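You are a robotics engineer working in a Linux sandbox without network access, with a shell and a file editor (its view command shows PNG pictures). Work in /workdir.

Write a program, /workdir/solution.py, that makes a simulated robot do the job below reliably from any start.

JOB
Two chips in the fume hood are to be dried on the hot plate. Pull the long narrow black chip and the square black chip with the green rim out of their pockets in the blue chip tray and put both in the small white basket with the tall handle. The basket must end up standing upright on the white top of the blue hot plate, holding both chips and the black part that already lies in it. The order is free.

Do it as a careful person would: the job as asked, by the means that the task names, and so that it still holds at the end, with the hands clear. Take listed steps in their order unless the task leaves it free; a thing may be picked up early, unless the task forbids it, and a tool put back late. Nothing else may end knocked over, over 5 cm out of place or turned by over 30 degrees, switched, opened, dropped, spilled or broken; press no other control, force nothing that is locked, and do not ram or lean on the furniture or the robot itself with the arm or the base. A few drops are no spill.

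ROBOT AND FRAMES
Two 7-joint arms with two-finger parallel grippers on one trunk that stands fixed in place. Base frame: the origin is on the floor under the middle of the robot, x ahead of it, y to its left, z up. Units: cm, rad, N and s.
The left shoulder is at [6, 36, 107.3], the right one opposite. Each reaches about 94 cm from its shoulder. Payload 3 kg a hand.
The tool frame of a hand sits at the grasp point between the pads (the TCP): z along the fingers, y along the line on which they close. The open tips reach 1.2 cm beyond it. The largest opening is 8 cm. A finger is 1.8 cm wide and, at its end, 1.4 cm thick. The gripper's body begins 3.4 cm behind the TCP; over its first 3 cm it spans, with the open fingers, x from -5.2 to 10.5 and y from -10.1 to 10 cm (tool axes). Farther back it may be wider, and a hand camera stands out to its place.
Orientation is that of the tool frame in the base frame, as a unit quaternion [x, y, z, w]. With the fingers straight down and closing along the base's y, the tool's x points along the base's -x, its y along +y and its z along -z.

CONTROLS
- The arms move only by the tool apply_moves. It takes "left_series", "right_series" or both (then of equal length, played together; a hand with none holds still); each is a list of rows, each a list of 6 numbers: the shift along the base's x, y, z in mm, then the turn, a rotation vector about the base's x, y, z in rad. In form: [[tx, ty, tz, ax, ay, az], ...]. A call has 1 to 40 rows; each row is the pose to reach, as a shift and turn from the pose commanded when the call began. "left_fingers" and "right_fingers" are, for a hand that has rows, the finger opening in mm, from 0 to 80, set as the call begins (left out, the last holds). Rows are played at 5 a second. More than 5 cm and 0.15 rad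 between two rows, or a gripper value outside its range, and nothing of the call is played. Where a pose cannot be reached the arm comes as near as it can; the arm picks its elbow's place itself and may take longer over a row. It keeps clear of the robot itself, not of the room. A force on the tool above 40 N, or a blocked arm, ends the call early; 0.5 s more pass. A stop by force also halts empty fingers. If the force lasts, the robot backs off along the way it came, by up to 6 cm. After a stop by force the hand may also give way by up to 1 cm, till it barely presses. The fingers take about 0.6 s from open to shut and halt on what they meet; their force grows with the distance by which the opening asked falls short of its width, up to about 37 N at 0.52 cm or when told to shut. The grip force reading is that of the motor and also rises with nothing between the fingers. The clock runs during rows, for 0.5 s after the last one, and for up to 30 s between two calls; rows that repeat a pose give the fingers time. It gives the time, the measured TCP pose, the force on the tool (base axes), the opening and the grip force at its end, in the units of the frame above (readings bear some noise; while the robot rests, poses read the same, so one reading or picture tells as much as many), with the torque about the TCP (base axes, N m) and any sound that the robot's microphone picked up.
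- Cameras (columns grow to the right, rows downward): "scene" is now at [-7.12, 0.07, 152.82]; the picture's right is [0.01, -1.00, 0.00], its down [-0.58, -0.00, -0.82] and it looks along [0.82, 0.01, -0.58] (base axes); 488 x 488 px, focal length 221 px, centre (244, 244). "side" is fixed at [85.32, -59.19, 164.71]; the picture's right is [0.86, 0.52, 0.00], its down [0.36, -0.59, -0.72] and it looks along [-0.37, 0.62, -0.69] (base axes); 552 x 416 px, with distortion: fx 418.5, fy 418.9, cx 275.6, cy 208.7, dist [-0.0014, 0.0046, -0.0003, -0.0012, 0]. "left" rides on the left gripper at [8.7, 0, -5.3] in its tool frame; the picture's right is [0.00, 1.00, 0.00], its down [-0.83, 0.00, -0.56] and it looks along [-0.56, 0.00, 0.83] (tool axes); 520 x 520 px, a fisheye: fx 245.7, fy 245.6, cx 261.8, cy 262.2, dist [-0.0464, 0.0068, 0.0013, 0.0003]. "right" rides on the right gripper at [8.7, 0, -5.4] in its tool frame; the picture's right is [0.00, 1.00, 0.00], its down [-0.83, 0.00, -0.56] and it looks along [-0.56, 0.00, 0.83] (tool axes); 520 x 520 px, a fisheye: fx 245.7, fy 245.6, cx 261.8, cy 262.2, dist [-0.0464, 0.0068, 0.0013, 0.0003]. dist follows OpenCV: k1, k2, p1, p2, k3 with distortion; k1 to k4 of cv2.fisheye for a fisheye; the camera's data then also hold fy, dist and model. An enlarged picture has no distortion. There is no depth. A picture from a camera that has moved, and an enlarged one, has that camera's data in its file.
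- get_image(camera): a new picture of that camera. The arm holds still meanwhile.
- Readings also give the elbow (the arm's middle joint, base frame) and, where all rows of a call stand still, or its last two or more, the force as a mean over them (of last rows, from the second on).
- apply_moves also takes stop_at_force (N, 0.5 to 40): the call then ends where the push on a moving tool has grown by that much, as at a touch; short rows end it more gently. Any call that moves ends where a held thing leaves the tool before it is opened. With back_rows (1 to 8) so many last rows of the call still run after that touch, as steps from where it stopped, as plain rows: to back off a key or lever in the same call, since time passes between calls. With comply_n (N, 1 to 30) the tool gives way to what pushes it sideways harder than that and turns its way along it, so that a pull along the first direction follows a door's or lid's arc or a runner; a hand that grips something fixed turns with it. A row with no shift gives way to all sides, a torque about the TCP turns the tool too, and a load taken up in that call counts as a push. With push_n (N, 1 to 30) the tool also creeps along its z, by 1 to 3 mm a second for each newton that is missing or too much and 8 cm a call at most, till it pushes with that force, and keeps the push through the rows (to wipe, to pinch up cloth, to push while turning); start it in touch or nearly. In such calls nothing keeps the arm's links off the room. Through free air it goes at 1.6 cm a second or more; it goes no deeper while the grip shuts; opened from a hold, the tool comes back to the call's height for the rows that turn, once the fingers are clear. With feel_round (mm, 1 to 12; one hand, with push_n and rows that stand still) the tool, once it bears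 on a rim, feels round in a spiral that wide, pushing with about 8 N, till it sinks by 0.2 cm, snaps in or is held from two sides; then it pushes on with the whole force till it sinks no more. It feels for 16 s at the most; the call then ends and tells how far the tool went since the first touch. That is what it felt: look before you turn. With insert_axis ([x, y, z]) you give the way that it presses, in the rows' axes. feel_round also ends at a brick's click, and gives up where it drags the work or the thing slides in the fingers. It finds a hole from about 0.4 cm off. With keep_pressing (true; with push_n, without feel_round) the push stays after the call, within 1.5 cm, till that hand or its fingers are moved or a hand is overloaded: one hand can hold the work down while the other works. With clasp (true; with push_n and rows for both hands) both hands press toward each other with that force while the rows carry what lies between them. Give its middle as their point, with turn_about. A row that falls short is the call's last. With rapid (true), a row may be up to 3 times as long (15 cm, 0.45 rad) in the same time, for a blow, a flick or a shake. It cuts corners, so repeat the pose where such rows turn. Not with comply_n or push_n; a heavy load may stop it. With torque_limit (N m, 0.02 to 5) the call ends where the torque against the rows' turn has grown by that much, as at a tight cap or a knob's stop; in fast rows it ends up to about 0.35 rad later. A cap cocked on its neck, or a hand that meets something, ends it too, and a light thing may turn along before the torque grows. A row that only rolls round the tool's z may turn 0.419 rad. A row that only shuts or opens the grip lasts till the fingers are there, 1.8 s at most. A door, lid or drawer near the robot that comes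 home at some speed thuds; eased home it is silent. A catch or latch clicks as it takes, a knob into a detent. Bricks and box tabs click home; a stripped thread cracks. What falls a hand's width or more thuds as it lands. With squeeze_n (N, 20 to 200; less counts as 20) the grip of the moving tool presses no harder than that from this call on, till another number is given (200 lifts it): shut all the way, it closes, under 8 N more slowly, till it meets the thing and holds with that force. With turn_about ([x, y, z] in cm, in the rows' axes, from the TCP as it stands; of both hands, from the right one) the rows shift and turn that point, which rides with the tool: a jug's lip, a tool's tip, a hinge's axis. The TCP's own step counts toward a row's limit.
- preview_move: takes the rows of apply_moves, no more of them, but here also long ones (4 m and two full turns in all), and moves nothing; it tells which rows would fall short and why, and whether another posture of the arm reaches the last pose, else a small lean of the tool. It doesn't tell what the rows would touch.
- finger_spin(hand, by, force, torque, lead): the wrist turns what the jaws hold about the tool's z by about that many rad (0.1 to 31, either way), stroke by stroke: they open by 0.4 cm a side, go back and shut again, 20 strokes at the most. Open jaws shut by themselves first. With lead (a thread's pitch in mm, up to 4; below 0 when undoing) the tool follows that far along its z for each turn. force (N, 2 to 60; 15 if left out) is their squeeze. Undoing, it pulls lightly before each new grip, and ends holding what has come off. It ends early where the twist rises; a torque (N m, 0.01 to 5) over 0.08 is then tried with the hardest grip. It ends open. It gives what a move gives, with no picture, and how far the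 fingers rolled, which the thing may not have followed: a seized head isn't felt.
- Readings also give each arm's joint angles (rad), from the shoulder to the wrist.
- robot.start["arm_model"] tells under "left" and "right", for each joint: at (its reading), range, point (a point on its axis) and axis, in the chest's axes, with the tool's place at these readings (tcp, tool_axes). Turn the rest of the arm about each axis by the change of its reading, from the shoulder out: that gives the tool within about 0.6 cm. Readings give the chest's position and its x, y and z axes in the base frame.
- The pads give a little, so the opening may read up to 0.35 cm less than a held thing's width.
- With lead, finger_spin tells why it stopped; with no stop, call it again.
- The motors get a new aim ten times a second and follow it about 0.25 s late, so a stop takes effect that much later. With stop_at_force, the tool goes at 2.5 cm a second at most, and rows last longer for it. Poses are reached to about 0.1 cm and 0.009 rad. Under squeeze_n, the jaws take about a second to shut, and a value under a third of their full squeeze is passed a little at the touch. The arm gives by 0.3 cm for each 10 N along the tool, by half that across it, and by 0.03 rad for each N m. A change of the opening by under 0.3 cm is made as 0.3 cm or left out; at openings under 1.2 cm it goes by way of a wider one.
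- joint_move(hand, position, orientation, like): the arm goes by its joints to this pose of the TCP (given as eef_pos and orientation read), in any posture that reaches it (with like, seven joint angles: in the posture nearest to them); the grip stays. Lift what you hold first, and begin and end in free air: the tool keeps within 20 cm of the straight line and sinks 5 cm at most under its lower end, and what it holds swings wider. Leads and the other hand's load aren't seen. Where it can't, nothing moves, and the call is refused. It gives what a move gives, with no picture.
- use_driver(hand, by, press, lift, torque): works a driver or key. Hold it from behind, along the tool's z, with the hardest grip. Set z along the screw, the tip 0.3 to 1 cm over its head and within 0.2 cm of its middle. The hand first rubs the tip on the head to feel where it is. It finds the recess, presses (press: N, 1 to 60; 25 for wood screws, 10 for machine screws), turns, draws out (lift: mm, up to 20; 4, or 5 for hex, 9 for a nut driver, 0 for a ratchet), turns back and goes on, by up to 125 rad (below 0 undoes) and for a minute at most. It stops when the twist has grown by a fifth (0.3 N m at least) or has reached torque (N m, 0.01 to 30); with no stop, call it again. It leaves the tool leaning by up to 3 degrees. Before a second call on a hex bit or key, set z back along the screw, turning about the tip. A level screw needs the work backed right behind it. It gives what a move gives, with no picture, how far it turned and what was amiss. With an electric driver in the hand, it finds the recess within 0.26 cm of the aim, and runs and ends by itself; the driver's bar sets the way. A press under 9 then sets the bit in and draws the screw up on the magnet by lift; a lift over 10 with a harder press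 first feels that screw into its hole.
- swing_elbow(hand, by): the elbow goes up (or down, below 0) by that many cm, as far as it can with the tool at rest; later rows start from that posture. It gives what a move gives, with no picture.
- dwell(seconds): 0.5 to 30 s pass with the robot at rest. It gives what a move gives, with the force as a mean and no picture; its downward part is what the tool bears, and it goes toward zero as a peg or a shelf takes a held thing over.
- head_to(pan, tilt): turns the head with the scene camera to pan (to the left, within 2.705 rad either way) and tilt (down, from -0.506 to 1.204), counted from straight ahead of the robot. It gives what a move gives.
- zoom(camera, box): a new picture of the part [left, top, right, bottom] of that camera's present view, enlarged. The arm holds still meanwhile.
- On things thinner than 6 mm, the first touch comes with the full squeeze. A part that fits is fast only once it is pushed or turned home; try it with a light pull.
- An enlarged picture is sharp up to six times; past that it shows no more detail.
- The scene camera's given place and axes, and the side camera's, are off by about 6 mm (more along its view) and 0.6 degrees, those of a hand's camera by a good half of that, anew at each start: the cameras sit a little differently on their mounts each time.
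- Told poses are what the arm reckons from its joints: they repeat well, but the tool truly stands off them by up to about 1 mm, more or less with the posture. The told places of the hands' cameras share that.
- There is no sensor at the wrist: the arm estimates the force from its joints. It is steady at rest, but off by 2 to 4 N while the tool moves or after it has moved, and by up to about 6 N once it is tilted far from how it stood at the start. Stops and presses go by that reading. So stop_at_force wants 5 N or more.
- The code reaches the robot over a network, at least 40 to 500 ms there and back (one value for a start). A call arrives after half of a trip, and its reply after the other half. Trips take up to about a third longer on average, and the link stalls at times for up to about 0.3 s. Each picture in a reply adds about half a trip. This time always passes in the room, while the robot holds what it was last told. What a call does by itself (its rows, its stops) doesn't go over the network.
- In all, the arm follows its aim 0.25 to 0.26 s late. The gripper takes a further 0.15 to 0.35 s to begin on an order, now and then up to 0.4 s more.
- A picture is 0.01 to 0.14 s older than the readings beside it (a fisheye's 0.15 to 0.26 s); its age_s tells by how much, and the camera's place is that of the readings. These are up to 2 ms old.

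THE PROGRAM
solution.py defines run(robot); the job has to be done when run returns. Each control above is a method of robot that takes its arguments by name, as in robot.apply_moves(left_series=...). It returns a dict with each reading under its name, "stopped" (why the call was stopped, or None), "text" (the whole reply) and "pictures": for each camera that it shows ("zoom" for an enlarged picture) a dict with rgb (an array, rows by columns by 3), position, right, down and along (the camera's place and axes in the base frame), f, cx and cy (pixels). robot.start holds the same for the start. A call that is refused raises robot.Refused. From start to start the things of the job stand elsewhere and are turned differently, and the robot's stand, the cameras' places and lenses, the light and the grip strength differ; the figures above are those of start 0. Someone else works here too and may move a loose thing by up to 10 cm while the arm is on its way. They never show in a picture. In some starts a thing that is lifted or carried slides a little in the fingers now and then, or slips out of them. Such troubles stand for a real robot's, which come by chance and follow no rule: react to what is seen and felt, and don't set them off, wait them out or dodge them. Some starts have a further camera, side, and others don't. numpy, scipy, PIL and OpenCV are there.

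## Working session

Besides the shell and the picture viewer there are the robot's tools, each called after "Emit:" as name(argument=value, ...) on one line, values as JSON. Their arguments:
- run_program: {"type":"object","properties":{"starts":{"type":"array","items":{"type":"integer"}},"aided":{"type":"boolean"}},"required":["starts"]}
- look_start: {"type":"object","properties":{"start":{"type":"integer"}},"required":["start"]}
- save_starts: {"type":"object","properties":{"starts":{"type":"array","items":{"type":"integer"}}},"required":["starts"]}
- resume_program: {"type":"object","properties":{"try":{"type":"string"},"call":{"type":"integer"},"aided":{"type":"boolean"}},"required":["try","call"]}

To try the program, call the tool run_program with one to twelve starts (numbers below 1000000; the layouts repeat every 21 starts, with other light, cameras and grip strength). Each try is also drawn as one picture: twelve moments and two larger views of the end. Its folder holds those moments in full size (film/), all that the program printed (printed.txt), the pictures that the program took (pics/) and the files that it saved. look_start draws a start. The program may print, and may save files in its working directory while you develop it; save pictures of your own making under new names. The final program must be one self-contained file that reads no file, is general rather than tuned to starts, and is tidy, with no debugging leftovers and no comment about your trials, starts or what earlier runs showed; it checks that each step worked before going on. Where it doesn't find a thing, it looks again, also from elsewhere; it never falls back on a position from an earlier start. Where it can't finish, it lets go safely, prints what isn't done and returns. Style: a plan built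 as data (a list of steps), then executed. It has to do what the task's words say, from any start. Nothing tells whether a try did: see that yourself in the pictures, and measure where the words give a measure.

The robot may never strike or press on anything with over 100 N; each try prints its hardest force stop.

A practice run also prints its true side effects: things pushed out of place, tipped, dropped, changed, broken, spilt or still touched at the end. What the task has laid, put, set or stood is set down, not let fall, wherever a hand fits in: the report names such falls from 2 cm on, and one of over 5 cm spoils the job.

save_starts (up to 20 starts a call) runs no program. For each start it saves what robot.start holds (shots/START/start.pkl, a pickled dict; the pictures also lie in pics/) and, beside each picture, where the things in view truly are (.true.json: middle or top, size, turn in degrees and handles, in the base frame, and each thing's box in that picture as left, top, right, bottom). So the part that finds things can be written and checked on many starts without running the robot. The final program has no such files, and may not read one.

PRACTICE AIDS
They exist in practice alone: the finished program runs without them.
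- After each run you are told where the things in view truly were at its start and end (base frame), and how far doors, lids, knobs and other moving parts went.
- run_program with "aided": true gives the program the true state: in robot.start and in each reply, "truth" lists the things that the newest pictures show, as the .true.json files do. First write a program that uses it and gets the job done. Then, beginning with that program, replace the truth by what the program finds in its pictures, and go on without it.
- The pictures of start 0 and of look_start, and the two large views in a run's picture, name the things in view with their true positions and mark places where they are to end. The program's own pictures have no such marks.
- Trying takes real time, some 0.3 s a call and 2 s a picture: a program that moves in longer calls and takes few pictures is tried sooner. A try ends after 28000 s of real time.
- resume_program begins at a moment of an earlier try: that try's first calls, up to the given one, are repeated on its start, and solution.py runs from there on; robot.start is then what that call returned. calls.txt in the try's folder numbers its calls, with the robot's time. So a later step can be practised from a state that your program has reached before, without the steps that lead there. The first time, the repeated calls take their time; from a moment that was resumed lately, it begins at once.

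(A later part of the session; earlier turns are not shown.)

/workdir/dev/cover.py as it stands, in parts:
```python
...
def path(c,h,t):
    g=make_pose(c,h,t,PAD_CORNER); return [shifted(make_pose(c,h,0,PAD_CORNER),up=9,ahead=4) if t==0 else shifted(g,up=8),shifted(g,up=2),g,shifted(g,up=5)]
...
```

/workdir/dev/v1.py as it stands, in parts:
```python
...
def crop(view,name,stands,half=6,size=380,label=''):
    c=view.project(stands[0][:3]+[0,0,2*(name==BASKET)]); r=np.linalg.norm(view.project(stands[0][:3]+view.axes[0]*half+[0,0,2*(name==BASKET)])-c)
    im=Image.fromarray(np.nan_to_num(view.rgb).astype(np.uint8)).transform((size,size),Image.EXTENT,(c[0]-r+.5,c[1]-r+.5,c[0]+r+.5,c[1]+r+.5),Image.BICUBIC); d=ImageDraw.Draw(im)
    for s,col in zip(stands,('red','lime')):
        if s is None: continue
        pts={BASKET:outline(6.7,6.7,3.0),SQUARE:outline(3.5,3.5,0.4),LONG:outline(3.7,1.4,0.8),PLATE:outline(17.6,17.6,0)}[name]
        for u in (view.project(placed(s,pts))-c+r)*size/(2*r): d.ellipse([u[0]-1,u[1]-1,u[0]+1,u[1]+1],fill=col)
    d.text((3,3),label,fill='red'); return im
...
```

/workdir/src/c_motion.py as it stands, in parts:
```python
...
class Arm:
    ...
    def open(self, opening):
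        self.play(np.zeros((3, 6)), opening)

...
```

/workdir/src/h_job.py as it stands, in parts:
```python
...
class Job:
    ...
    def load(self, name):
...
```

Emit:
run_program(starts=[6000,6001,6002,6003,6004,6005,6006,6007,6008,6009,6010,6011])

```text
start 6000: the program ran to its end; ended at 355 s after 210 calls; force stops 0; side effects: none; picture: runs/038_start6000/film.png
truly, at the start (base frame, cm): long chip middle [50.9, -14.2, 88.6], turned -136.0 degrees; dipping basket middle [82.4, -25.2, 95.2], turned -168.0 degrees; ball grid chip middle [47.5, -21.0, 88.1], turned -90.0 degrees; blue hot plate top top [60.0, 12.0, 97.0], turned -90.0 degrees; blue hot plate heat dial middle [46.7, 5.6, 92.2], turned to 0.0 degrees (shut 0.0, open 240.0); blue hot plate power switch middle [47.2, 19.4, 92.5], turned to -13.0 degrees (shut -13.0, open 13.0); blue hot plate middle [59.0, 12.0, 92.2], turned -90.0 degrees
truly, at the end (base frame, cm): long chip middle [61.5, 12.4, 99.2], turned -170.0 degrees; dipping basket middle [60.5, 12.1, 104.7], turned 11.0 degrees; ball grid chip middle [58.8, 11.9, 99.4], turned -79.0 degrees; blue hot plate top top [60.0, 12.0, 97.0], turned -90.0 degrees; blue hot plate plug middle [34.8, 52.4, 103.0], turned -90.0 degrees; blue hot plate cord middle [44.0, 38.3, 89.6]; blue hot plate power switch middle [47.2, 19.4, 92.5], turned to -13.0 degrees (shut -13.0, open 13.0)
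truly, parts that move: blue hot plate heat dial turns from 0 (shut) to 240 (open) degrees: 0 at the start, 0 to 0 on the way, 0 at the end; blue hot plate power switch turns from -13 (shut) to 13 (open) degrees: -13 at the start, -13 to -13 on the way, -13 at the end; first fume hood nitrogen valve turns from 0 (shut) to 90 (open) degrees: 0 at the start, 0 to 0 on the way, 0 at the end; first fume hood water valve turns from 0 (shut) to 90 (open) degrees: 0 at the start, 0 to 0 on the way, 0 at the end
Step: check the head's camera against a hand's
Step: stand the basket within easy reach
Step: lay the long chip in the basket
Setback: the fingers do not hold the long chip
Step: lay the long chip in the basket
Step: lay the square chip in the basket
Step: stand the basket on the hot plate
Done: the basket stands on the hot plate with both chips.

start 6001: the program ran to its end; ended at 291 s after 185 calls; force stops 0; side effects: none; picture: runs/038_start6001/film.png
truly, at the start (base frame, cm): long chip middle [64.0, -2.0, 88.5], turned -42.0 degrees; dipping basket middle [86.3, -25.6, 95.2], turned 93.0 degrees; ball grid chip middle [62.5, -6.0, 88.1], turned -90.0 degrees; blue hot plate top top [75.0, 27.0, 97.0], turned -90.0 degrees; blue hot plate heat dial middle [61.7, 20.6, 92.2], turned to 0.0 degrees (shut 0.0, open 240.0); blue hot plate power switch middle [62.2, 34.4, 92.5], turned to -13.0 degrees (shut -13.0, open 13.0); blue hot plate middle [74.0, 27.0, 92.2], turned -90.0 degrees; chip tray middle [65.0, -1.0, 87.8], turned -90.0 degrees
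truly, at the end (base frame, cm): long chip middle [74.1, 27.8, 99.2], turned 35.0 degrees; dipping basket middle [74.2, 27.3, 104.7], turned 39.0 degrees; ball grid chip middle [75.1, 25.7, 98.8], turned 39.0 degrees; blue hot plate top top [75.0, 27.0, 97.0], turned -90.0 degrees; blue hot plate plug middle [49.8, 67.4, 103.0], turned -90.0 degrees
truly, parts that move: blue hot plate heat dial turns from 0 (shut) to 240 (open) degrees: 0 at the start, 0 to 0 on the way, 0 at the end; blue hot plate power switch turns from -13 (shut) to 13 (open) degrees: -13 at the start, -13 to -13 on the way, -13 at the end; second fume hood right socket flap turns from 0 (shut) to 120 (open) degrees: 0 at the start, 0 to 0 on the way, 0 at the end
Step: check the head's camera against a hand's
Step: stand the basket within easy reach
Step: lay the long chip in the basket
Step: lay the square chip in the basket
Step: stand the basket on the hot plate
Done: the basket stands on the hot plate with both chips.

start 6002: the program ran to its end; ended at 316 s after 159 calls; force stops 0; side effects: none; picture: runs/038_start6002/film.png
truly, at the start (base frame, cm): long chip middle [54.2, -9.8, 88.5], turned 82.0 degrees; dipping basket middle [69.4, -18.6, 95.2], turned 23.0 degrees; ball grid chip middle [47.5, -16.0, 88.1], turned -90.0 degrees; blue hot plate top top [60.0, 17.0, 97.0], turned -90.0 degrees; blue hot plate heat dial middle [46.7, 10.6, 92.2], turned to 0.0 degrees (shut 0.0, open 240.0); blue hot plate power switch middle [47.2, 24.4, 92.5], turned to -13.0 degrees (shut -13.0, open 13.0); chip tray middle [50.0, -11.0, 87.8], turned -90.0 degrees
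truly, at the end (base frame, cm): long chip middle [60.1, 16.8, 99.2], turned -179.0 degrees; dipping basket middle [60.2, 16.8, 104.7], turned 22.0 degrees; ball grid chip middle [59.8, 16.9, 99.8], turned -89.0 degrees; blue hot plate top top [60.0, 17.0, 97.0], turned -90.0 degrees; blue hot plate plug middle [34.8, 57.4, 103.0], turned -90.0 degrees; blue hot plate cord middle [44.0, 43.3, 89.6]; blue hot plate power switch middle [47.2, 24.4, 92.5], turned to -13.0 degrees (shut -13.0, open 13.0)
truly, parts that move: blue hot plate heat dial turns from 0 (shut) to 240 (open) degrees: 0 at the start, 0 to 0 on the way, 0 at the end; blue hot plate power switch turns from -13 (shut) to 13 (open) degrees: -13 at the start, -13 to -13 on the way, -13 at the end; first fume hood nitrogen valve turns from 0 (shut) to 90 (open) degrees: 0 at the start, 0 to 0 on the way, 0 at the end
Step: check the head's camera against a hand's
Step: lay the long chip in the basket
Step: lay the square chip in the basket
Step: stand the basket on the hot plate
Done: the basket stands on the hot plate with both chips.

start 6003: the program ran to its end; ended at 218 s after 156 calls; force stops 0; side effects: none; picture: runs/038_start6003/film.png
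truly, at the start (base frame, cm): long chip middle [50.3, -6.8, 88.6], turned -116.0 degrees; dipping basket middle [72.8, -19.0, 95.2], turned -32.0 degrees; ball grid chip middle [47.5, -11.0, 88.1], turned -90.0 degrees; blue hot plate top top [60.0, 22.0, 97.0], turned -90.0 degrees; blue hot plate heat dial middle [46.7, 15.6, 92.2], turned to 0.0 degrees (shut 0.0, open 240.0)
truly, at the end (base frame, cm): long chip middle [59.4, 21.2, 99.2], turned 164.0 degrees; dipping basket middle [59.6, 21.9, 104.7], turned -1.0 degrees; ball grid chip middle [59.5, 23.7, 98.8], turned -91.0 degrees; blue hot plate top top [60.0, 22.0, 97.0], turned -90.0 degrees; blue hot plate plug middle [34.8, 62.4, 103.0], turned -90.0 degrees; blue hot plate cord middle [44.0, 48.3, 89.6]; blue hot plate power switch middle [47.2, 29.4, 92.5], turned to -13.0 degrees (shut -13.0, open 13.0); blue hot plate heat dial middle [46.7, 15.6, 92.2], turned to 0.0 degrees (shut 0.0, open 240.0)
truly, parts that move: blue hot plate heat dial turns from 0 (shut) to 240 (open) degrees: 0 at the start, 0 to 0 on the way, 0 at the end; blue hot plate power switch turns from -13 (shut) to 13 (open) degrees: -13 at the start, -13 to -13 on the way, -13 at the end
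Step: check the head's camera against a hand's
Step: lay the long chip in the basket
Step: lay the square chip in the basket
Step: stand the basket on the hot plate
Done: the basket stands on the hot plate with both chips.

start 6004: the program ran to its end; ended at 319 s after 175 calls; force stops 0; side effects: none; picture: runs/038_start6004/film.png
truly, at the start (base frame, cm): long chip middle [51.9, -9.5, 88.5], turned -46.0 degrees; dipping basket middle [55.5, -35.3, 95.2], turned -135.0 degrees; ball grid chip middle [47.5, -16.0, 88.1], turned -90.0 degrees; blue hot plate top top [60.0, 17.0, 97.0], turned -90.0 degrees; second fume hood sash middle [42.7, -18.5, 177.8], slid to 55.0 (shut 0.0, open 55.0)
truly, at the end (base frame, cm): long chip middle [60.6, 19.2, 99.2], turned -19.0 degrees; dipping basket middle [59.9, 17.3, 104.7], turned -66.0 degrees; ball grid chip middle [59.6, 16.2, 99.0], turned -50.0 degrees; blue hot plate top top [60.0, 17.0, 97.0], turned -90.0 degrees; blue hot plate plug middle [34.8, 57.4, 103.0], turned -90.0 degrees; blue hot plate cord middle [44.0, 43.3, 89.6]; blue hot plate power switch middle [47.2, 24.4, 92.5], turned to -13.0 degrees (shut -13.0, open 13.0)
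truly, parts that move: second fume hood sash slides from 0 (shut) to 550 (open) mm: 550 at the start, 550 to 550 on the way, 550 at the end; first fume hood nitrogen valve turns from 0 (shut) to 90 (open) degrees: 0 at the start, 0 to 0 on the way, 0 at the end; blue hot plate power switch turns from -13 (shut) to 13 (open) degrees: -13 at the start, -13 to -13 on the way, -13 at the end; blue hot plate heat dial turns from 0 (shut) to 240 (open) degrees: 0 at the start, 0 to 0 on the way, 0 at the end; first fume hood water valve turns from 0 (shut) to 90 (open) degrees: 0 at the start, 0 to 0 on the way, 0 at the end
Step: check the head's camera against a hand's
Step: lay the long chip in the basket
Step: lay the square chip in the basket
Step: stand the basket on the hot plate
Setback: what the right hand held has slipped out
Step: stand the basket on the hot plate
Done: the basket stands on the hot plate with both chips.

start 6005: the program ran to its end; ended at 248 s after 152 calls; force stops 0; side effects: none; picture: runs/038_start6005/film.png
truly, at the start (base frame, cm): long chip middle [67.8, -21.7, 88.3], turned 0.0 degrees; dipping basket middle [64.6, -31.6, 95.2], turned -10.0 degrees; ball grid chip middle [62.5, -21.0, 88.1], turned -90.0 degrees; blue hot plate top top [75.0, 12.0, 97.0], turned -90.0 degrees; blue hot plate heat dial middle [61.7, 5.6, 92.2], turned to 0.0 degrees (shut 0.0, open 240.0); blue hot plate power switch middle [62.2, 19.4, 92.5], turned to -13.0 degrees (shut -13.0, open 13.0)
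truly, at the end (base frame, cm): long chip middle [74.7, 12.3, 99.2], turned 107.0 degrees; dipping basket middle [74.2, 12.3, 104.7], turned -10.0 degrees; ball grid chip middle [73.3, 12.4, 99.6], turned -54.0 degrees; blue hot plate top top [75.0, 12.0, 97.0], turned -90.0 degrees; blue hot plate plug middle [49.8, 52.4, 103.0], turned -90.0 degrees; first fume hood nitrogen valve middle [49.8, 65.6, 118.0], turned to 0.0 degrees (shut 0.0, open 90.0); first fume hood water valve middle [49.8, 65.6, 127.0], turned to 0.0 degrees (shut 0.0, open 90.0); blue hot plate cord middle [59.0, 38.3, 89.6]
truly, parts that move: blue hot plate heat dial turns from 0 (shut) to 240 (open) degrees: 0 at the start, 0 to 0 on the way, 0 at the end; blue hot plate power switch turns from -13 (shut) to 13 (open) degrees: -13 at the start, -13 to -13 on the way, -13 at the end; first fume hood nitrogen valve turns from 0 (shut) to 90 (open) degrees: 0 at the start, 0 to 0 on the way, 0 at the end; second fume hood socket switch turns from -13 (shut) to 13 (open) degrees: 13 at the start, 13 to 13 on the way, 13 at the end; first fume hood water valve turns from 0 (shut) to 90 (open) degrees: 0 at the start, 0 to 0 on the way, 0 at the end
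Step: check the head's camera against a hand's
Step: lay the long chip in the basket
Step: lay the square chip in the basket
Step: stand the basket on the hot plate
Done: the basket stands on the hot plate with both chips.

start 6006: the program ran to its end; ended at 236 s after 153 calls; force stops 0; side effects: none; picture: runs/038_start6006/film.png
truly, at the start (base frame, cm): long chip middle [62.7, -7.2, 88.5], turned -35.0 degrees; dipping basket middle [65.6, -30.6, 95.2], turned -19.0 degrees; ball grid chip middle [57.5, -11.0, 88.1], turned -90.0 degrees; blue hot plate top top [70.0, 22.0, 97.0], turned -90.0 degrees; blue hot plate heat dial middle [56.7, 15.6, 92.2], turned to 0.0 degrees (shut 0.0, open 240.0)
truly, at the end (base frame, cm): long chip middle [69.2, 21.9, 99.2], turned -20.0 degrees; dipping basket middle [69.8, 21.6, 104.7], turned -19.0 degrees; ball grid chip middle [69.4, 21.9, 99.8], turned -109.0 degrees; blue hot plate top top [70.0, 22.0, 97.0], turned -90.0 degrees; blue hot plate plug middle [44.8, 62.4, 103.0], turned -90.0 degrees; blue hot plate cord middle [54.0, 48.3, 89.6]; blue hot plate power switch middle [57.2, 29.4, 92.5], turned to -13.0 degrees (shut -13.0, open 13.0)
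truly, parts that move: blue hot plate heat dial turns from 0 (shut) to 240 (open) degrees: 0 at the start, 0 to 0 on the way, 0 at the end; first fume hood nitrogen valve turns from 0 (shut) to 90 (open) degrees: 0 at the start, 0 to 0 on the way, 0 at the end; blue hot plate power switch turns from -13 (shut) to 13 (open) degrees: -13 at the start, -13 to -13 on the way, -13 at the end; second fume hood right socket flap turns from 0 (shut) to 120 (open) degrees: 0 at the start, 0 to 0 on the way, 0 at the end
Step: check the head's camera against a hand's
Step: lay the long chip in the basket
Step: lay the square chip in the basket
Step: stand the basket on the hot plate
Done: the basket stands on the hot plate with both chips.

start 6007: the program ran to its end; ended at 249 s after 156 calls; force stops 0; side effects: none; picture: runs/038_start6007/film.png
truly, at the start (base frame, cm): long chip middle [51.5, -3.6, 88.6], turned -11.0 degrees; dipping basket middle [59.2, -21.5, 95.2], turned -151.0 degrees; ball grid chip middle [52.5, -11.0, 88.1], turned -90.0 degrees; blue hot plate top top [65.0, 22.0, 97.0], turned -90.0 degrees; blue hot plate heat dial middle [51.7, 15.6, 92.2], turned to 0.0 degrees (shut 0.0, open 240.0)
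truly, at the end (base frame, cm): long chip middle [64.6, 21.7, 99.2], turned -139.0 degrees; dipping basket middle [64.9, 22.1, 104.7], turned -151.0 degrees; ball grid chip middle [64.8, 22.2, 99.8], turned -128.0 degrees; blue hot plate top top [65.0, 22.0, 97.0], turned -90.0 degrees; blue hot plate plug middle [39.8, 62.4, 103.0], turned -90.0 degrees; blue hot plate cord middle [49.0, 48.3, 89.6]; blue hot plate power switch middle [52.2, 29.4, 92.5], turned to -13.0 degrees (shut -13.0, open 13.0)
truly, parts that move: blue hot plate heat dial turns from 0 (shut) to 240 (open) degrees: 0 at the start, 0 to 0 on the way, 0 at the end; blue hot plate power switch turns from -13 (shut) to 13 (open) degrees: -13 at the start, -13 to -13 on the way, -13 at the end
Step: check the head's camera against a hand's
Step: lay the long chip in the basket
Step: lay the square chip in the basket
Step: stand the basket on the hot plate
Done: the basket stands on the hot plate with both chips.

start 6008: the program ran to its end; ended at 230 s after 153 calls; force stops 0; side effects: none; picture: runs/038_start6008/film.png
truly, at the start (base frame, cm): long chip middle [53.0, -20.4, 88.5], turned -77.0 degrees; dipping basket middle [69.8, -14.4, 95.2], turned -98.0 degrees; ball grid chip middle [47.5, -21.0, 88.1], turned -90.0 degrees; blue hot plate top top [60.0, 12.0, 97.0], turned -90.0 degrees; blue hot plate heat dial middle [46.7, 5.6, 92.2], turned to 0.0 degrees (shut 0.0, open 240.0); blue hot plate power switch middle [47.2, 19.4, 92.5], turned to -13.0 degrees (shut -13.0, open 13.0); blue hot plate middle [59.0, 12.0, 92.2], turned -90.0 degrees
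truly, at the end (base frame, cm): long chip middle [59.3, 11.5, 99.2], turned -48.0 degrees; dipping basket middle [59.3, 11.7, 104.7], turned -69.0 degrees; ball grid chip middle [59.2, 11.8, 99.8], turned -48.0 degrees; blue hot plate top top [60.0, 12.0, 97.0], turned -90.0 degrees; blue hot plate cord middle [44.0, 38.3, 89.6]; blue hot plate power switch middle [47.2, 19.4, 92.5], turned to -13.0 degrees (shut -13.0, open 13.0)
truly, parts that move: blue hot plate heat dial turns from 0 (shut) to 240 (open) degrees: 0 at the start, 0 to 0 on the way, 0 at the end; blue hot plate power switch turns from -13 (shut) to 13 (open) degrees: -13 at the start, -13 to -13 on the way, -13 at the end; second fume hood right socket flap turns from 0 (shut) to 120 (open) degrees: 0 at the start, 0 to 0 on the way, 0 at the end
Step: check the head's camera against a hand's
Step: lay the long chip in the basket
Step: lay the square chip in the basket
Step: stand the basket on the hot plate
Done: the basket stands on the hot plate with both chips.

start 6009: the program ran to its end; ended at 251 s after 154 calls; force stops 0; side effects: none; picture: runs/038_start6009/film.png
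truly, at the start (base frame, cm): long chip middle [58.2, -21.2, 88.3], turned -67.0 degrees; dipping basket middle [77.5, -32.6, 95.2], turned -124.0 degrees; ball grid chip middle [57.5, -26.0, 88.1], turned -90.0 degrees; blue hot plate top top [70.0, 7.0, 97.0], turned -90.0 degrees; blue hot plate heat dial middle [56.7, 0.6, 92.2], turned to 0.0 degrees (shut 0.0, open 240.0)
truly, at the end (base frame, cm): long chip middle [69.6, 5.9, 99.2], turned 109.0 degrees; dipping basket middle [69.5, 6.9, 104.7], turned -92.0 degrees; ball grid chip middle [69.2, 8.1, 99.7], turned 107.0 degrees; blue hot plate top top [70.0, 7.0, 97.0], turned -90.0 degrees; blue hot plate plug middle [44.8, 47.4, 103.0], turned -90.0 degrees; first fume hood nitrogen valve middle [44.8, 60.6, 118.0], turned to 0.0 degrees (shut 0.0, open 90.0); blue hot plate cord middle [54.0, 33.3, 89.6]
truly, parts that move: blue hot plate heat dial turns from 0 (shut) to 240 (open) degrees: 0 at the start, 0 to 0 on the way, 0 at the end; first fume hood nitrogen valve turns from 0 (shut) to 90 (open) degrees: 0 at the start, 0 to 0 on the way, 0 at the end; blue hot plate power switch turns from -13 (shut) to 13 (open) degrees: -13 at the start, -13 to -13 on the way, -13 at the end
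Step: check the head's camera against a hand's
Step: lay the long chip in the basket
Step: lay the square chip in the basket
Step: stand the basket on the hot plate
Done: the basket stands on the hot plate with both chips.

start 6010: the program ran to its end; ended at 242 s after 151 calls; force stops 0; side effects: none; picture: runs/038_start6010/film.png
truly, at the start (base frame, cm): long chip middle [59.7, -2.1, 88.6], turned -91.0 degrees; dipping basket middle [79.5, -3.5, 95.2], turned -108.0 degrees; ball grid chip middle [57.5, -11.0, 88.1], turned -90.0 degrees; blue hot plate top top [70.0, 22.0, 97.0], turned -90.0 degrees
truly, at the end (base frame, cm): long chip middle [69.5, 21.9, 99.2], turned -69.0 degrees; dipping basket middle [69.7, 21.4, 104.7], turned -108.0 degrees; ball grid chip middle [69.7, 21.4, 99.8], turned -67.0 degrees; blue hot plate top top [70.0, 22.0, 97.0], turned -90.0 degrees; blue hot plate cord middle [54.0, 48.3, 89.6]; blue hot plate power switch middle [57.2, 29.4, 92.5], turned to -13.0 degrees (shut -13.0, open 13.0)
truly, parts that move: first fume hood nitrogen valve turns from 0 (shut) to 90 (open) degrees: 0 at the start, 0 to 0 on the way, 0 at the end; blue hot plate power switch turns from -13 (shut) to 13 (open) degrees: -13 at the start, -13 to -13 on the way, -13 at the end; blue hot plate heat dial turns from 0 (shut) to 240 (open) degrees: 0 at the start, 0 to 0 on the way, 0 at the end
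Step: check the head's camera against a hand's
Step: lay the long chip in the basket
Step: lay the square chip in the basket
Step: stand the basket on the hot plate
Done: the basket stands on the hot plate with both chips.

start 6011: the program ran to its end; ended at 390 s after 234 calls; force stops 0; side effects: none; picture: runs/038_start6011/film.png
truly, at the start (base frame, cm): long chip middle [53.0, -7.4, 88.5], turned -90.0 degrees; dipping basket middle [73.2, -37.0, 95.2], turned -145.0 degrees; ball grid chip middle [47.5, -16.0, 88.1], turned -90.0 degrees; blue hot plate top top [60.0, 17.0, 97.0], turned -90.0 degrees; second fume hood sash middle [42.6, -18.5, 177.8], slid to 55.0 (shut 0.0, open 55.0)
truly, at the end (base frame, cm): long chip middle [58.1, 17.3, 99.2], turned 7.0 degrees; dipping basket middle [58.5, 17.3, 104.7], turned 27.0 degrees; ball grid chip middle [58.4, 17.3, 99.8], turned 7.0 degrees; blue hot plate top top [60.0, 17.0, 97.0], turned -90.0 degrees; blue hot plate plug middle [34.8, 57.4, 103.0], turned -90.0 degrees; blue hot plate cord middle [44.0, 43.3, 89.6]; blue hot plate power switch middle [47.2, 24.4, 92.5], turned to -13.0 degrees (shut -13.0, open 13.0)
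truly, parts that move: second fume hood sash slides from 0 (shut) to 550 (open) mm: 550 at the start, 550 to 550 on the way, 550 at the end; first fume hood nitrogen valve turns from 0 (shut) to 90 (open) degrees: 0 at the start, 0 to 0 on the way, 0 at the end; blue hot plate power switch turns from -13 (shut) to 13 (open) degrees: -13 at the start, -13 to -13 on the way, -13 at the end; blue hot plate heat dial turns from 0 (shut) to 240 (open) degrees: 0 at the start, 0 to 0 on the way, 0 at the end; second fume hood right socket flap turns from 0 (shut) to 120 (open) degrees: 0 at the start, 0 to 0 on the way, 0 at the end
Step: check the head's camera against a hand's
Step: stand the basket within easy reach
Step: lay the long chip in the basket
Step: lay the square chip in the basket
Setback: what the left hand held has slipped out
Step: lay the square chip in the basket
Setback: the fingers do not hold the square chip
Step: lay the square chip in the basket
Step: stand the basket on the hot plate
Done: the basket stands on the hot plate with both chips.
```

```bash
cd /workdir; cat > dev/ends.py <<'E'
import sys,glob,json,os
import numpy as np
from PIL import Image, ImageDraw
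runs=sorted(glob.glob(f'/workdir/runs/{sys.argv[1]}_start*'))
W=Image.new('RGB',(4*390,390*((len(runs)+3)//4)))
for i,r in enumerate(runs):
    zs=sorted(glob.glob(r+'/pics/*_zoom.json'),key=lambda p:int(os.path.basename(p).split('_')[0]))
    fs=[json.load(open(z))['f'] for z in zs]
    wide=max(k for k,f in enumerate(fs) if f<600)
    im=Image.open(zs[min(wide+1,len(zs)-1)].replace('.json','.png')).convert('RGB')
    w,h=im.size; im=im.crop((w*0.15,h*0.3,w*0.85,h)).resize((390,390),Image.LANCZOS)
    ImageDraw.Draw(im).text((4,4),r[-9:],fill=(255,0,0))
    W.paste(im,(390*(i%4),390*(i//4)))
W.save('/tmp/ends.png')
E
python3 dev/ends.py 038
```

```text
(no output)
```

View /tmp/ends.png

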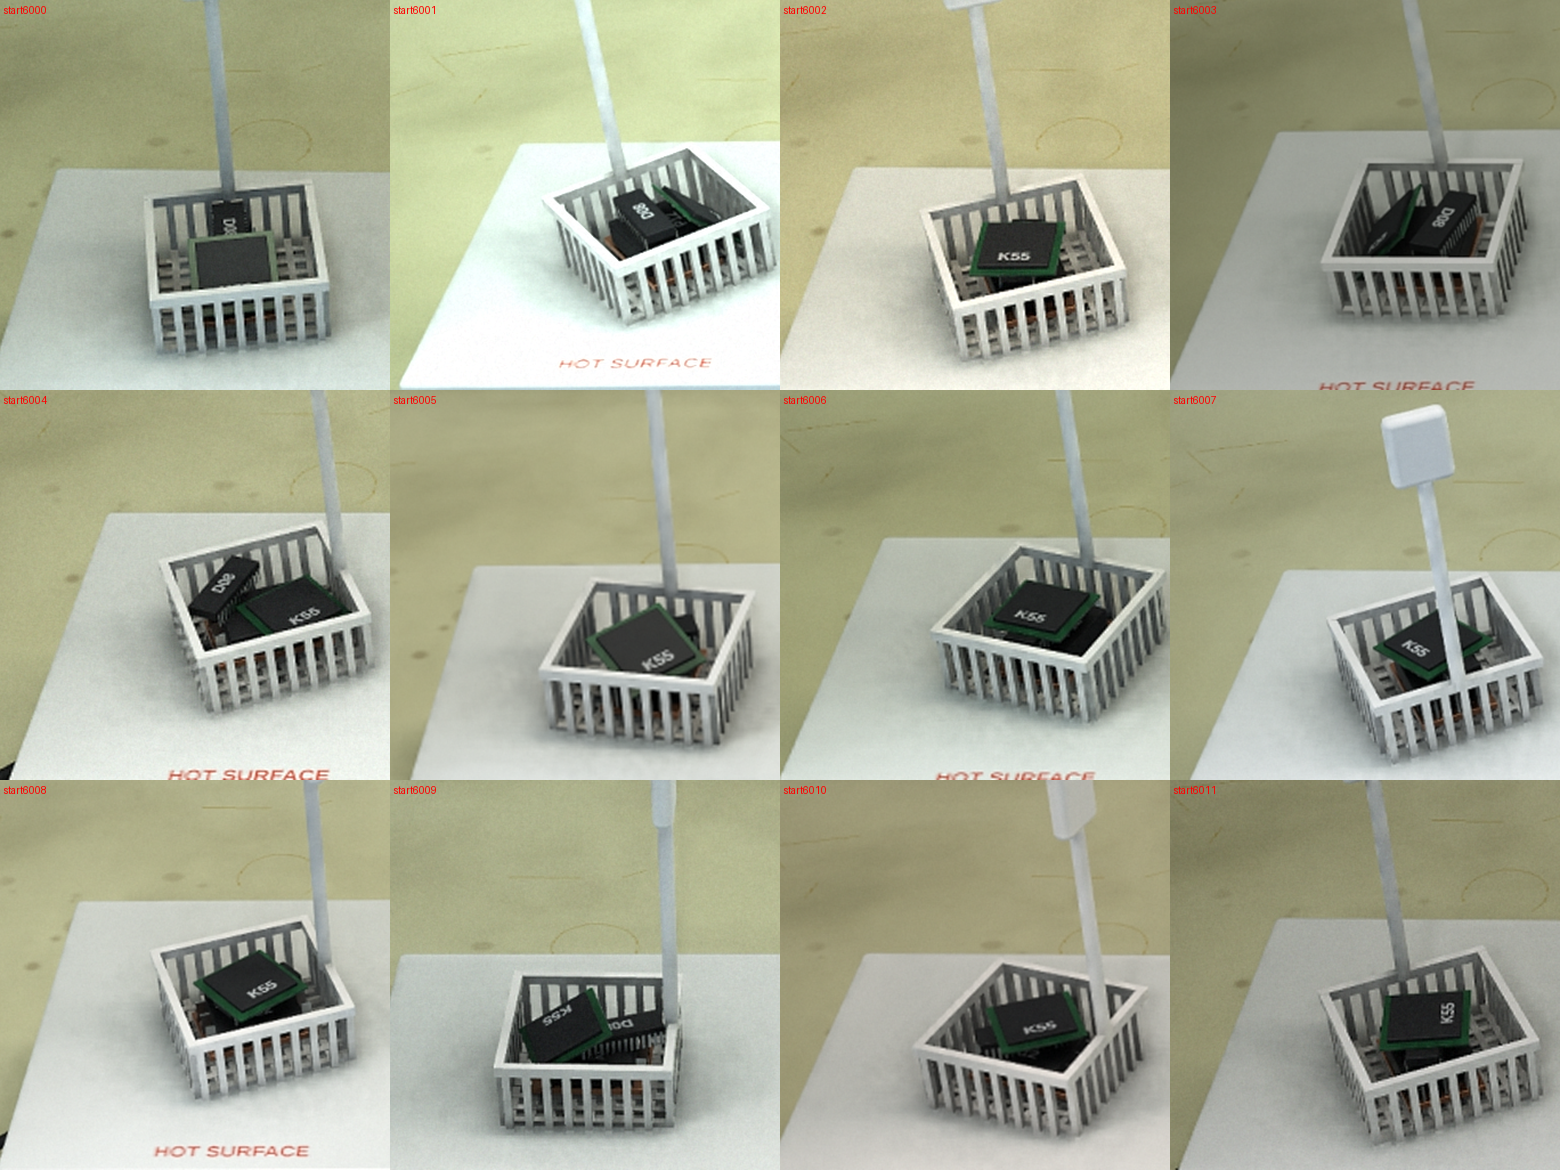

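Emit:
run_program(starts=[6012,6013,6014,6015,6016,6017,6018,6019,6020,6021,6022,6023])

```text
start 6012: the program ran to its end; ended at 235 s after 154 calls; force stops 0; side effects: none; picture: runs/039_start6012/film.png
truly, at the start (base frame, cm): long chip middle [51.4, -1.3, 88.5], turned -166.0 degrees; dipping basket middle [54.2, -22.3, 95.2], turned 8.0 degrees; ball grid chip middle [47.5, -11.0, 88.1], turned -90.0 degrees; blue hot plate top top [60.0, 22.0, 97.0], turned -90.0 degrees; blue hot plate heat dial middle [46.7, 15.6, 92.2], turned to 0.0 degrees (shut 0.0, open 240.0); blue hot plate power switch middle [47.2, 29.4, 92.5], turned to -13.0 degrees (shut -13.0, open 13.0)
truly, at the end (base frame, cm): long chip middle [59.5, 21.8, 99.2], turned -170.0 degrees; dipping basket middle [60.0, 22.6, 104.7], turned 37.0 degrees; ball grid chip middle [59.2, 24.3, 98.8], turned 37.0 degrees; blue hot plate top top [60.0, 22.0, 97.0], turned -90.0 degrees; blue hot plate plug middle [34.8, 62.4, 103.0], turned -90.0 degrees; blue hot plate cord middle [44.0, 48.3, 89.6]; blue hot plate power switch middle [47.2, 29.4, 92.5], turned to -13.0 degrees (shut -13.0, open 13.0); blue hot plate heat dial middle [46.7, 15.6, 92.2], turned to 0.0 degrees (shut 0.0, open 240.0)
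truly, parts that move: blue hot plate heat dial turns from 0 (shut) to 240 (open) degrees: 0 at the start, 0 to 0 on the way, 0 at the end; blue hot plate power switch turns from -13 (shut) to 13 (open) degrees: -13 at the start, -13 to -13 on the way, -13 at the end
Step: check the head's camera against a hand's
Step: lay the long chip in the basket
Step: lay the square chip in the basket
Step: stand the basket on the hot plate
Done: the basket stands on the hot plate with both chips.

start 6013: the program ran to its end; ended at 248 s after 155 calls; force stops 0; side effects: none; picture: runs/039_start6013/film.png
truly, at the start (base frame, cm): long chip middle [49.9, -2.4, 88.6], turned 39.0 degrees; dipping basket middle [82.4, -5.9, 95.2], turned 31.0 degrees; ball grid chip middle [47.5, -11.0, 88.1], turned -90.0 degrees; blue hot plate top top [60.0, 22.0, 97.0], turned -90.0 degrees; blue hot plate heat dial middle [46.7, 15.6, 92.2], turned to 0.0 degrees (shut 0.0, open 240.0); chip tray middle [50.0, -6.0, 87.8], turned -90.0 degrees; blue hot plate power switch middle [47.2, 29.4, 92.5], turned to -13.0 degrees (shut -13.0, open 13.0)
truly, at the end (base frame, cm): long chip middle [59.5, 21.2, 99.2], turned 72.0 degrees; dipping basket middle [59.7, 22.4, 104.7], turned 90.0 degrees; ball grid chip middle [59.8, 22.1, 99.8], turned -91.0 degrees; blue hot plate top top [60.0, 22.0, 97.0], turned -90.0 degrees; blue hot plate plug middle [34.8, 62.4, 103.0], turned -90.0 degrees; blue hot plate cord middle [44.0, 48.3, 89.6]; blue hot plate power switch middle [47.2, 29.4, 92.5], turned to -13.0 degrees (shut -13.0, open 13.0); blue hot plate heat dial middle [46.7, 15.6, 92.2], turned to 0.0 degrees (shut 0.0, open 240.0)
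truly, parts that move: blue hot plate heat dial turns from 0 (shut) to 240 (open) degrees: 0 at the start, 0 to 0 on the way, 0 at the end; blue hot plate power switch turns from -13 (shut) to 13 (open) degrees: -13 at the start, -13 to -13 on the way, -13 at the end
Step: check the head's camera against a hand's
Step: lay the long chip in the basket
Step: lay the square chip in the basket
Step: stand the basket on the hot plate
Done: the basket stands on the hot plate with both chips.

start 6014: the program ran to its end; ended at 220 s after 153 calls; force stops 0; side effects: none; picture: runs/039_start6014/film.png
truly, at the start (base frame, cm): long chip middle [46.5, -11.5, 88.5], turned 31.0 degrees; dipping basket middle [74.3, -10.3, 95.2], turned -58.0 degrees; ball grid chip middle [47.5, -16.0, 88.1], turned -90.0 degrees; blue hot plate top top [60.0, 17.0, 97.0], turned -90.0 degrees; blue hot plate heat dial middle [46.7, 10.6, 92.2], turned to 0.0 degrees (shut 0.0, open 240.0); blue hot plate power switch middle [47.2, 24.4, 92.5], turned to -13.0 degrees (shut -13.0, open 13.0); chip tray middle [50.0, -11.0, 87.8], turned -90.0 degrees
truly, at the end (base frame, cm): long chip middle [59.8, 17.4, 99.2], turned -12.0 degrees; dipping basket middle [60.1, 17.2, 104.7], turned -29.0 degrees; ball grid chip middle [60.1, 17.2, 99.8], turned -30.0 degrees; blue hot plate top top [60.0, 17.0, 97.0], turned -90.0 degrees; blue hot plate plug middle [34.8, 57.4, 103.0], turned -90.0 degrees; blue hot plate cord middle [44.0, 43.3, 89.6]; blue hot plate power switch middle [47.2, 24.4, 92.5], turned to -13.0 degrees (shut -13.0, open 13.0)
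truly, parts that move: blue hot plate heat dial turns from 0 (shut) to 240 (open) degrees: 0 at the start, 0 to 0 on the way, 0 at the end; blue hot plate power switch turns from -13 (shut) to 13 (open) degrees: -13 at the start, -13 to -13 on the way, -13 at the end; first fume hood nitrogen valve turns from 0 (shut) to 90 (open) degrees: 0 at the start, 0 to 0 on the way, 0 at the end
Step: check the head's camera against a hand's
Step: lay the long chip in the basket
Step: lay the square chip in the basket
Step: stand the basket on the hot plate
Done: the basket stands on the hot plate with both chips.

start 6015: the program ran to its end; ended at 310 s after 184 calls; force stops 0; side effects: none; picture: runs/039_start6015/film.png
truly, at the start (base frame, cm): long chip middle [57.3, -7.2, 88.3], turned -160.0 degrees; dipping basket middle [70.3, -26.8, 95.2], turned -178.0 degrees; ball grid chip middle [52.5, -6.0, 88.1], turned -90.0 degrees; blue hot plate top top [65.0, 27.0, 97.0], turned -90.0 degrees; blue hot plate heat dial middle [51.7, 20.6, 92.2], turned to 0.0 degrees (shut 0.0, open 240.0); chip tray middle [55.0, -1.0, 87.8], turned -90.0 degrees
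truly, at the end (base frame, cm): long chip middle [64.6, 27.4, 99.2], turned -98.0 degrees; dipping basket middle [64.7, 27.0, 104.7], turned -78.0 degrees; ball grid chip middle [64.9, 27.2, 99.8], turned -76.0 degrees; blue hot plate top top [65.0, 27.0, 97.0], turned -90.0 degrees; blue hot plate plug middle [39.8, 67.4, 103.0], turned -90.0 degrees; blue hot plate power switch middle [52.2, 34.4, 92.5], turned to -13.0 degrees (shut -13.0, open 13.0); blue hot plate cord middle [49.0, 53.3, 89.6]; blue hot plate heat dial middle [51.7, 20.6, 92.2], turned to 0.0 degrees (shut 0.0, open 240.0)
truly, parts that move: blue hot plate heat dial turns from 0 (shut) to 240 (open) degrees: 0 at the start, 0 to 0 on the way, 0 at the end; blue hot plate power switch turns from -13 (shut) to 13 (open) degrees: -13 at the start, -13 to -13 on the way, -13 at the end; second fume hood right socket flap turns from 0 (shut) to 120 (open) degrees: 0 at the start, 0 to 0 on the way, 0 at the end; second fume hood nitrogen valve turns from 0 (shut) to 90 (open) degrees: 0 at the start, 0 to 0 on the way, 0 at the end; second fume hood water valve turns from 0 (shut) to 90 (open) degrees: 0 at the start, 0 to 0 on the way, 0 at the end
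Step: check the head's camera against a hand's
Step: stand the basket within easy reach
Step: lay the long chip in the basket
Step: lay the square chip in the basket
Step: stand the basket on the hot plate
Done: the basket stands on the hot plate with both chips.

start 6016: the program ran to its end; ended at 330 s after 221 calls; force stops 0; side effects: none; picture: runs/039_start6016/film.png
truly, at the start (base frame, cm): long chip middle [72.2, -20.4, 88.3], turned -75.0 degrees; dipping basket middle [74.6, -42.6, 95.2], turned 125.0 degrees; ball grid chip middle [67.5, -31.0, 88.1], turned -90.0 degrees; blue hot plate top top [80.0, 2.0, 97.0], turned -90.0 degrees
truly, at the end (base frame, cm): long chip middle [78.1, 1.9, 99.2], turned -30.0 degrees; dipping basket middle [79.1, 1.6, 104.7], turned -32.0 degrees; ball grid chip middle [78.7, 1.8, 99.8], turned 148.0 degrees; blue hot plate top top [80.0, 2.0, 97.0], turned -90.0 degrees; blue hot plate plug middle [54.8, 42.4, 103.0], turned -90.0 degrees; first fume hood nitrogen valve middle [54.8, 55.6, 118.0], turned to 0.0 degrees (shut 0.0, open 90.0); first fume hood water valve middle [54.8, 55.6, 127.0], turned to 0.0 degrees (shut 0.0, open 90.0)
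truly, parts that move: first fume hood nitrogen valve turns from 0 (shut) to 90 (open) degrees: 0 at the start, 0 to 0 on the way, 0 at the end; first fume hood water valve turns from 0 (shut) to 90 (open) degrees: 0 at the start, 0 to 0 on the way, 0 at the end; blue hot plate heat dial turns from 0 (shut) to 240 (open) degrees: 0 at the start, 0 to 0 on the way, 0 at the end; blue hot plate power switch turns from -13 (shut) to 13 (open) degrees: -13 at the start, -13 to -13 on the way, -13 at the end
Step: check the head's camera against a hand's
Step: lay the long chip in the basket
Setback: what the right hand held has slipped out
Step: stand the basket within easy reach
Step: lay the long chip in the basket
Step: lay the square chip in the basket
Step: stand the basket on the hot plate
Done: the basket stands on the hot plate with both chips.

start 6017: the program ran to its end; ended at 299 s after 188 calls; force stops 0; side effects: none; picture: runs/039_start6017/film.png
truly, at the start (base frame, cm): long chip middle [53.1, -15.9, 88.5], turned 172.0 degrees; dipping basket middle [68.6, -33.8, 95.2], turned -165.0 degrees; ball grid chip middle [52.5, -21.0, 88.1], turned -90.0 degrees; blue hot plate top top [65.0, 12.0, 97.0], turned -90.0 degrees; blue hot plate heat dial middle [51.7, 5.6, 92.2], turned to 0.0 degrees (shut 0.0, open 240.0); blue hot plate power switch middle [52.2, 19.4, 92.5], turned to -13.0 degrees (shut -13.0, open 13.0)
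truly, at the end (base frame, cm): long chip middle [64.1, 12.0, 99.2], turned -159.0 degrees; dipping basket middle [64.9, 12.0, 104.7], turned 1.0 degrees; ball grid chip middle [64.5, 12.1, 99.8], turned -179.0 degrees; blue hot plate top top [65.0, 12.0, 97.0], turned -90.0 degrees; blue hot plate plug middle [39.8, 52.4, 103.0], turned -90.0 degrees; blue hot plate cord middle [49.0, 38.3, 89.6]; blue hot plate power switch middle [52.2, 19.4, 92.5], turned to -13.0 degrees (shut -13.0, open 13.0)
truly, parts that move: blue hot plate heat dial turns from 0 (shut) to 240 (open) degrees: 0 at the start, 0 to 0 on the way, 0 at the end; blue hot plate power switch turns from -13 (shut) to 13 (open) degrees: -13 at the start, -13 to -13 on the way, -13 at the end
Step: check the head's camera against a hand's
Step: stand the basket within easy reach
Step: lay the long chip in the basket
Step: lay the square chip in the basket
Step: stand the basket on the hot plate
Done: the basket stands on the hot plate with both chips.

start 6018: the program ran to its end; ended at 240 s after 150 calls; force stops 0; side effects: none; picture: runs/039_start6018/film.png
truly, at the start (base frame, cm): long chip middle [60.8, -7.2, 88.6], turned -38.0 degrees; dipping basket middle [85.7, -9.9, 95.2], turned -20.0 degrees; ball grid chip middle [57.5, -11.0, 88.1], turned -90.0 degrees; blue hot plate top top [70.0, 22.0, 97.0], turned -90.0 degrees; blue hot plate heat dial middle [56.7, 15.6, 92.2], turned to 0.0 degrees (shut 0.0, open 240.0); blue hot plate power switch middle [57.2, 29.4, 92.5], turned to -13.0 degrees (shut -13.0, open 13.0)
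truly, at the end (base frame, cm): long chip middle [69.7, 22.1, 99.2], turned -22.0 degrees; dipping basket middle [70.2, 21.8, 104.7], turned -21.0 degrees; ball grid chip middle [69.9, 22.1, 99.8], turned -112.0 degrees; blue hot plate top top [70.0, 22.0, 97.0], turned -90.0 degrees; blue hot plate plug middle [44.8, 62.4, 103.0], turned -90.0 degrees; blue hot plate cord middle [54.0, 48.3, 89.6]; blue hot plate power switch middle [57.2, 29.4, 92.5], turned to -13.0 degrees (shut -13.0, open 13.0)
truly, parts that move: blue hot plate heat dial turns from 0 (shut) to 240 (open) degrees: 0 at the start, 0 to 0 on the way, 0 at the end; blue hot plate power switch turns from -13 (shut) to 13 (open) degrees: -13 at the start, -13 to -13 on the way, -13 at the end
Step: check the head's camera against a hand's
Step: lay the long chip in the basket
Step: lay the square chip in the basket
Step: stand the basket on the hot plate
Done: the basket stands on the hot plate with both chips.

start 6019: the program ran to its end; ended at 251 s after 152 calls; force stops 0; side effects: none; picture: runs/039_start6019/film.png
truly, at the start (base frame, cm): long chip middle [63.1, -6.4, 88.3], turned -15.0 degrees; dipping basket middle [81.9, -34.2, 95.2], turned 11.0 degrees; ball grid chip middle [57.5, -16.0, 88.1], turned -90.0 degrees; blue hot plate top top [70.0, 17.0, 97.0], turned -90.0 degrees; blue hot plate heat dial middle [56.7, 10.6, 92.2], turned to 0.0 degrees (shut 0.0, open 240.0); blue hot plate power switch middle [57.2, 24.4, 92.5], turned to -13.0 degrees (shut -13.0, open 13.0)
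truly, at the end (base frame, cm): long chip middle [69.7, 16.3, 99.2], turned 71.0 degrees; dipping basket middle [70.2, 17.3, 104.7], turned 71.0 degrees; ball grid chip middle [69.7, 17.0, 99.8], turned -19.0 degrees; blue hot plate top top [70.0, 17.0, 97.0], turned -90.0 degrees; blue hot plate plug middle [44.8, 57.4, 103.0], turned -90.0 degrees; blue hot plate cord middle [54.0, 43.3, 89.6]; blue hot plate power switch middle [57.2, 24.4, 92.5], turned to -13.0 degrees (shut -13.0, open 13.0)
truly, parts that move: blue hot plate heat dial turns from 0 (shut) to 240 (open) degrees: 0 at the start, 0 to 0 on the way, 0 at the end; blue hot plate power switch turns from -13 (shut) to 13 (open) degrees: -13 at the start, -13 to -13 on the way, -13 at the end
Step: check the head's camera against a hand's
Step: lay the long chip in the basket
Step: lay the square chip in the basket
Step: stand the basket on the hot plate
Done: the basket stands on the hot plate with both chips.

start 6020: the program ran to its end; ended at 318 s after 188 calls; force stops 0; side effects: none; picture: runs/039_start6020/film.png
truly, at the start (base frame, cm): long chip middle [51.8, 8.0, 88.5], turned 72.0 degrees; dipping basket middle [73.5, -20.0, 95.2], turned 134.0 degrees; ball grid chip middle [47.5, -1.0, 88.1], turned -90.0 degrees; blue hot plate top top [60.0, 32.0, 97.0], turned -90.0 degrees; blue hot plate heat dial middle [46.7, 25.6, 92.2], turned to 0.0 degrees (shut 0.0, open 240.0)
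truly, at the end (base frame, cm): long chip middle [59.7, 33.3, 99.2], turned 62.0 degrees; dipping basket middle [59.5, 32.3, 104.7], turned 77.0 degrees; ball grid chip middle [58.6, 31.2, 99.6], turned -112.0 degrees; blue hot plate top top [60.0, 32.0, 97.0], turned -90.0 degrees; blue hot plate power switch middle [47.2, 39.4, 92.5], turned to -13.0 degrees (shut -13.0, open 13.0); blue hot plate cord middle [44.0, 58.3, 89.6]; blue hot plate heat dial middle [46.7, 25.6, 92.2], turned to 0.0 degrees (shut 0.0, open 240.0); second fume hood right socket flap middle [34.5, -79.4, 103.0], turned to 0.0 degrees (shut 0.0, open 120.0); power module middle [59.6, 32.1, 98.1], turned 78.0 degrees; beaker middle [56.0, -52.0, 91.1], turned -60.0 degrees; blue hot plate middle [59.0, 32.0, 92.2], turned -90.0 degrees
truly, parts that move: blue hot plate heat dial turns from 0 (shut) to 240 (open) degrees: 0 at the start, 0 to 0 on the way, 0 at the end; blue hot plate power switch turns from -13 (shut) to 13 (open) degrees: -13 at the start, -13 to -13 on the way, -13 at the end; second fume hood right socket flap turns from 0 (shut) to 120 (open) degrees: 0 at the start, 0 to 0 on the way, 0 at the end
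Step: check the head's camera against a hand's
Step: stand the basket within easy reach
Step: lay the long chip in the basket
Step: lay the square chip in the basket
Step: stand the basket on the hot plate
Done: the basket stands on the hot plate with both chips.

start 6021: the program ran to its end; ended at 408 s after 211 calls; force stops 0; side effects: none; picture: runs/039_start6021/film.png
truly, at the start (base frame, cm): long chip middle [50.9, -14.2, 88.6], turned -136.0 degrees; dipping basket middle [82.4, -25.2, 95.2], turned -168.0 degrees; ball grid chip middle [47.5, -21.0, 88.1], turned -90.0 degrees; blue hot plate top top [60.0, 12.0, 97.0], turned -90.0 degrees; blue hot plate heat dial middle [46.7, 5.6, 92.2], turned to 0.0 degrees (shut 0.0, open 240.0); blue hot plate power switch middle [47.2, 19.4, 92.5], turned to -13.0 degrees (shut -13.0, open 13.0)
truly, at the end (base frame, cm): long chip middle [59.4, 11.8, 99.2], turned 169.0 degrees; dipping basket middle [60.0, 11.9, 104.7], turned 11.0 degrees; ball grid chip middle [59.9, 12.0, 99.8], turned -78.0 degrees; blue hot plate top top [60.0, 12.0, 97.0], turned -90.0 degrees; blue hot plate plug middle [34.8, 52.4, 103.0], turned -90.0 degrees; blue hot plate cord middle [44.0, 38.3, 89.6]; blue hot plate power switch middle [47.2, 19.4, 92.5], turned to -13.0 degrees (shut -13.0, open 13.0)
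truly, parts that move: blue hot plate heat dial turns from 0 (shut) to 240 (open) degrees: 0 at the start, 0 to 0 on the way, 0 at the end; blue hot plate power switch turns from -13 (shut) to 13 (open) degrees: -13 at the start, -13 to -13 on the way, -13 at the end; first fume hood nitrogen valve turns from 0 (shut) to 90 (open) degrees: 0 at the start, 0 to 0 on the way, 0 at the end; first fume hood water valve turns from 0 (shut) to 90 (open) degrees: 0 at the start, 0 to 0 on the way, 0 at the end
Step: check the head's camera against a hand's
Step: stand the basket within easy reach
Step: lay the long chip in the basket
Setback: the fingers do not hold the long chip
Step: lay the long chip in the basket
Step: lay the square chip in the basket
Step: stand the basket on the hot plate
Done: the basket stands on the hot plate with both chips.

start 6022: the program ran to its end; ended at 314 s after 186 calls; force stops 0; side effects: none; picture: runs/039_start6022/film.png
truly, at the start (base frame, cm): long chip middle [64.0, -2.0, 88.5], turned -42.0 degrees; dipping basket middle [86.3, -25.6, 95.2], turned 93.0 degrees; ball grid chip middle [62.5, -6.0, 88.1], turned -90.0 degrees; blue hot plate top top [75.0, 27.0, 97.0], turned -90.0 degrees; blue hot plate heat dial middle [61.7, 20.6, 92.2], turned to 0.0 degrees (shut 0.0, open 240.0); blue hot plate power switch middle [62.2, 34.4, 92.5], turned to -13.0 degrees (shut -13.0, open 13.0); blue hot plate middle [74.0, 27.0, 92.2], turned -90.0 degrees
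truly, at the end (base frame, cm): long chip middle [74.4, 27.0, 99.2], turned 44.0 degrees; dipping basket middle [74.7, 27.2, 104.7], turned 39.0 degrees; ball grid chip middle [74.5, 27.0, 99.8], turned 40.0 degrees; blue hot plate top top [75.0, 27.0, 97.0], turned -90.0 degrees; blue hot plate plug middle [49.8, 67.4, 103.0], turned -90.0 degrees
truly, parts that move: blue hot plate heat dial turns from 0 (shut) to 240 (open) degrees: 0 at the start, 0 to 0 on the way, 0 at the end; blue hot plate power switch turns from -13 (shut) to 13 (open) degrees: -13 at the start, -13 to -13 on the way, -13 at the end; second fume hood right socket flap turns from 0 (shut) to 120 (open) degrees: 0 at the start, 0 to 0 on the way, 0 at the end
Step: check the head's camera against a hand's
Step: stand the basket within easy reach
Step: lay the long chip in the basket
Step: lay the square chip in the basket
Step: stand the basket on the hot plate
Done: the basket stands on the hot plate with both chips.

start 6023: the program ran to its end; ended at 257 s after 179 calls; force stops 0; side effects: none; picture: runs/039_start6023/film.png
truly, at the start (base frame, cm): long chip middle [54.2, -9.9, 88.5], turned 82.0 degrees; dipping basket middle [69.4, -18.6, 95.2], turned 23.0 degrees; ball grid chip middle [47.5, -16.0, 88.1], turned -90.0 degrees; blue hot plate top top [60.0, 17.0, 97.0], turned -90.0 degrees; second fume hood sash middle [42.6, -18.5, 177.8], slid to 55.0 (shut 0.0, open 55.0)
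truly, at the end (base frame, cm): long chip middle [59.3, 16.4, 99.2], turned 2.0 degrees; dipping basket middle [59.8, 16.8, 104.7], turned 22.0 degrees; ball grid chip middle [59.3, 16.7, 99.8], turned -88.0 degrees; blue hot plate top top [60.0, 17.0, 97.0], turned -90.0 degrees; blue hot plate cord middle [44.0, 43.3, 89.6]; blue hot plate power switch middle [47.2, 24.4, 92.5], turned to -13.0 degrees (shut -13.0, open 13.0)
truly, parts that move: second fume hood sash slides from 0 (shut) to 550 (open) mm: 550 at the start, 550 to 550 on the way, 550 at the end; first fume hood nitrogen valve turns from 0 (shut) to 90 (open) degrees: 0 at the start, 0 to 0 on the way, 0 at the end; blue hot plate power switch turns from -13 (shut) to 13 (open) degrees: -13 at the start, -13 to -13 on the way, -13 at the end; blue hot plate heat dial turns from 0 (shut) to 240 (open) degrees: 0 at the start, 0 to 0 on the way, 0 at the end
Step: check the head's camera against a hand's
Step: lay the long chip in the basket
Setback: the fingers do not hold the long chip
Step: lay the long chip in the basket
Step: lay the square chip in the basket
Step: stand the basket on the hot plate
Done: the basket stands on the hot plate with both chips.
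```

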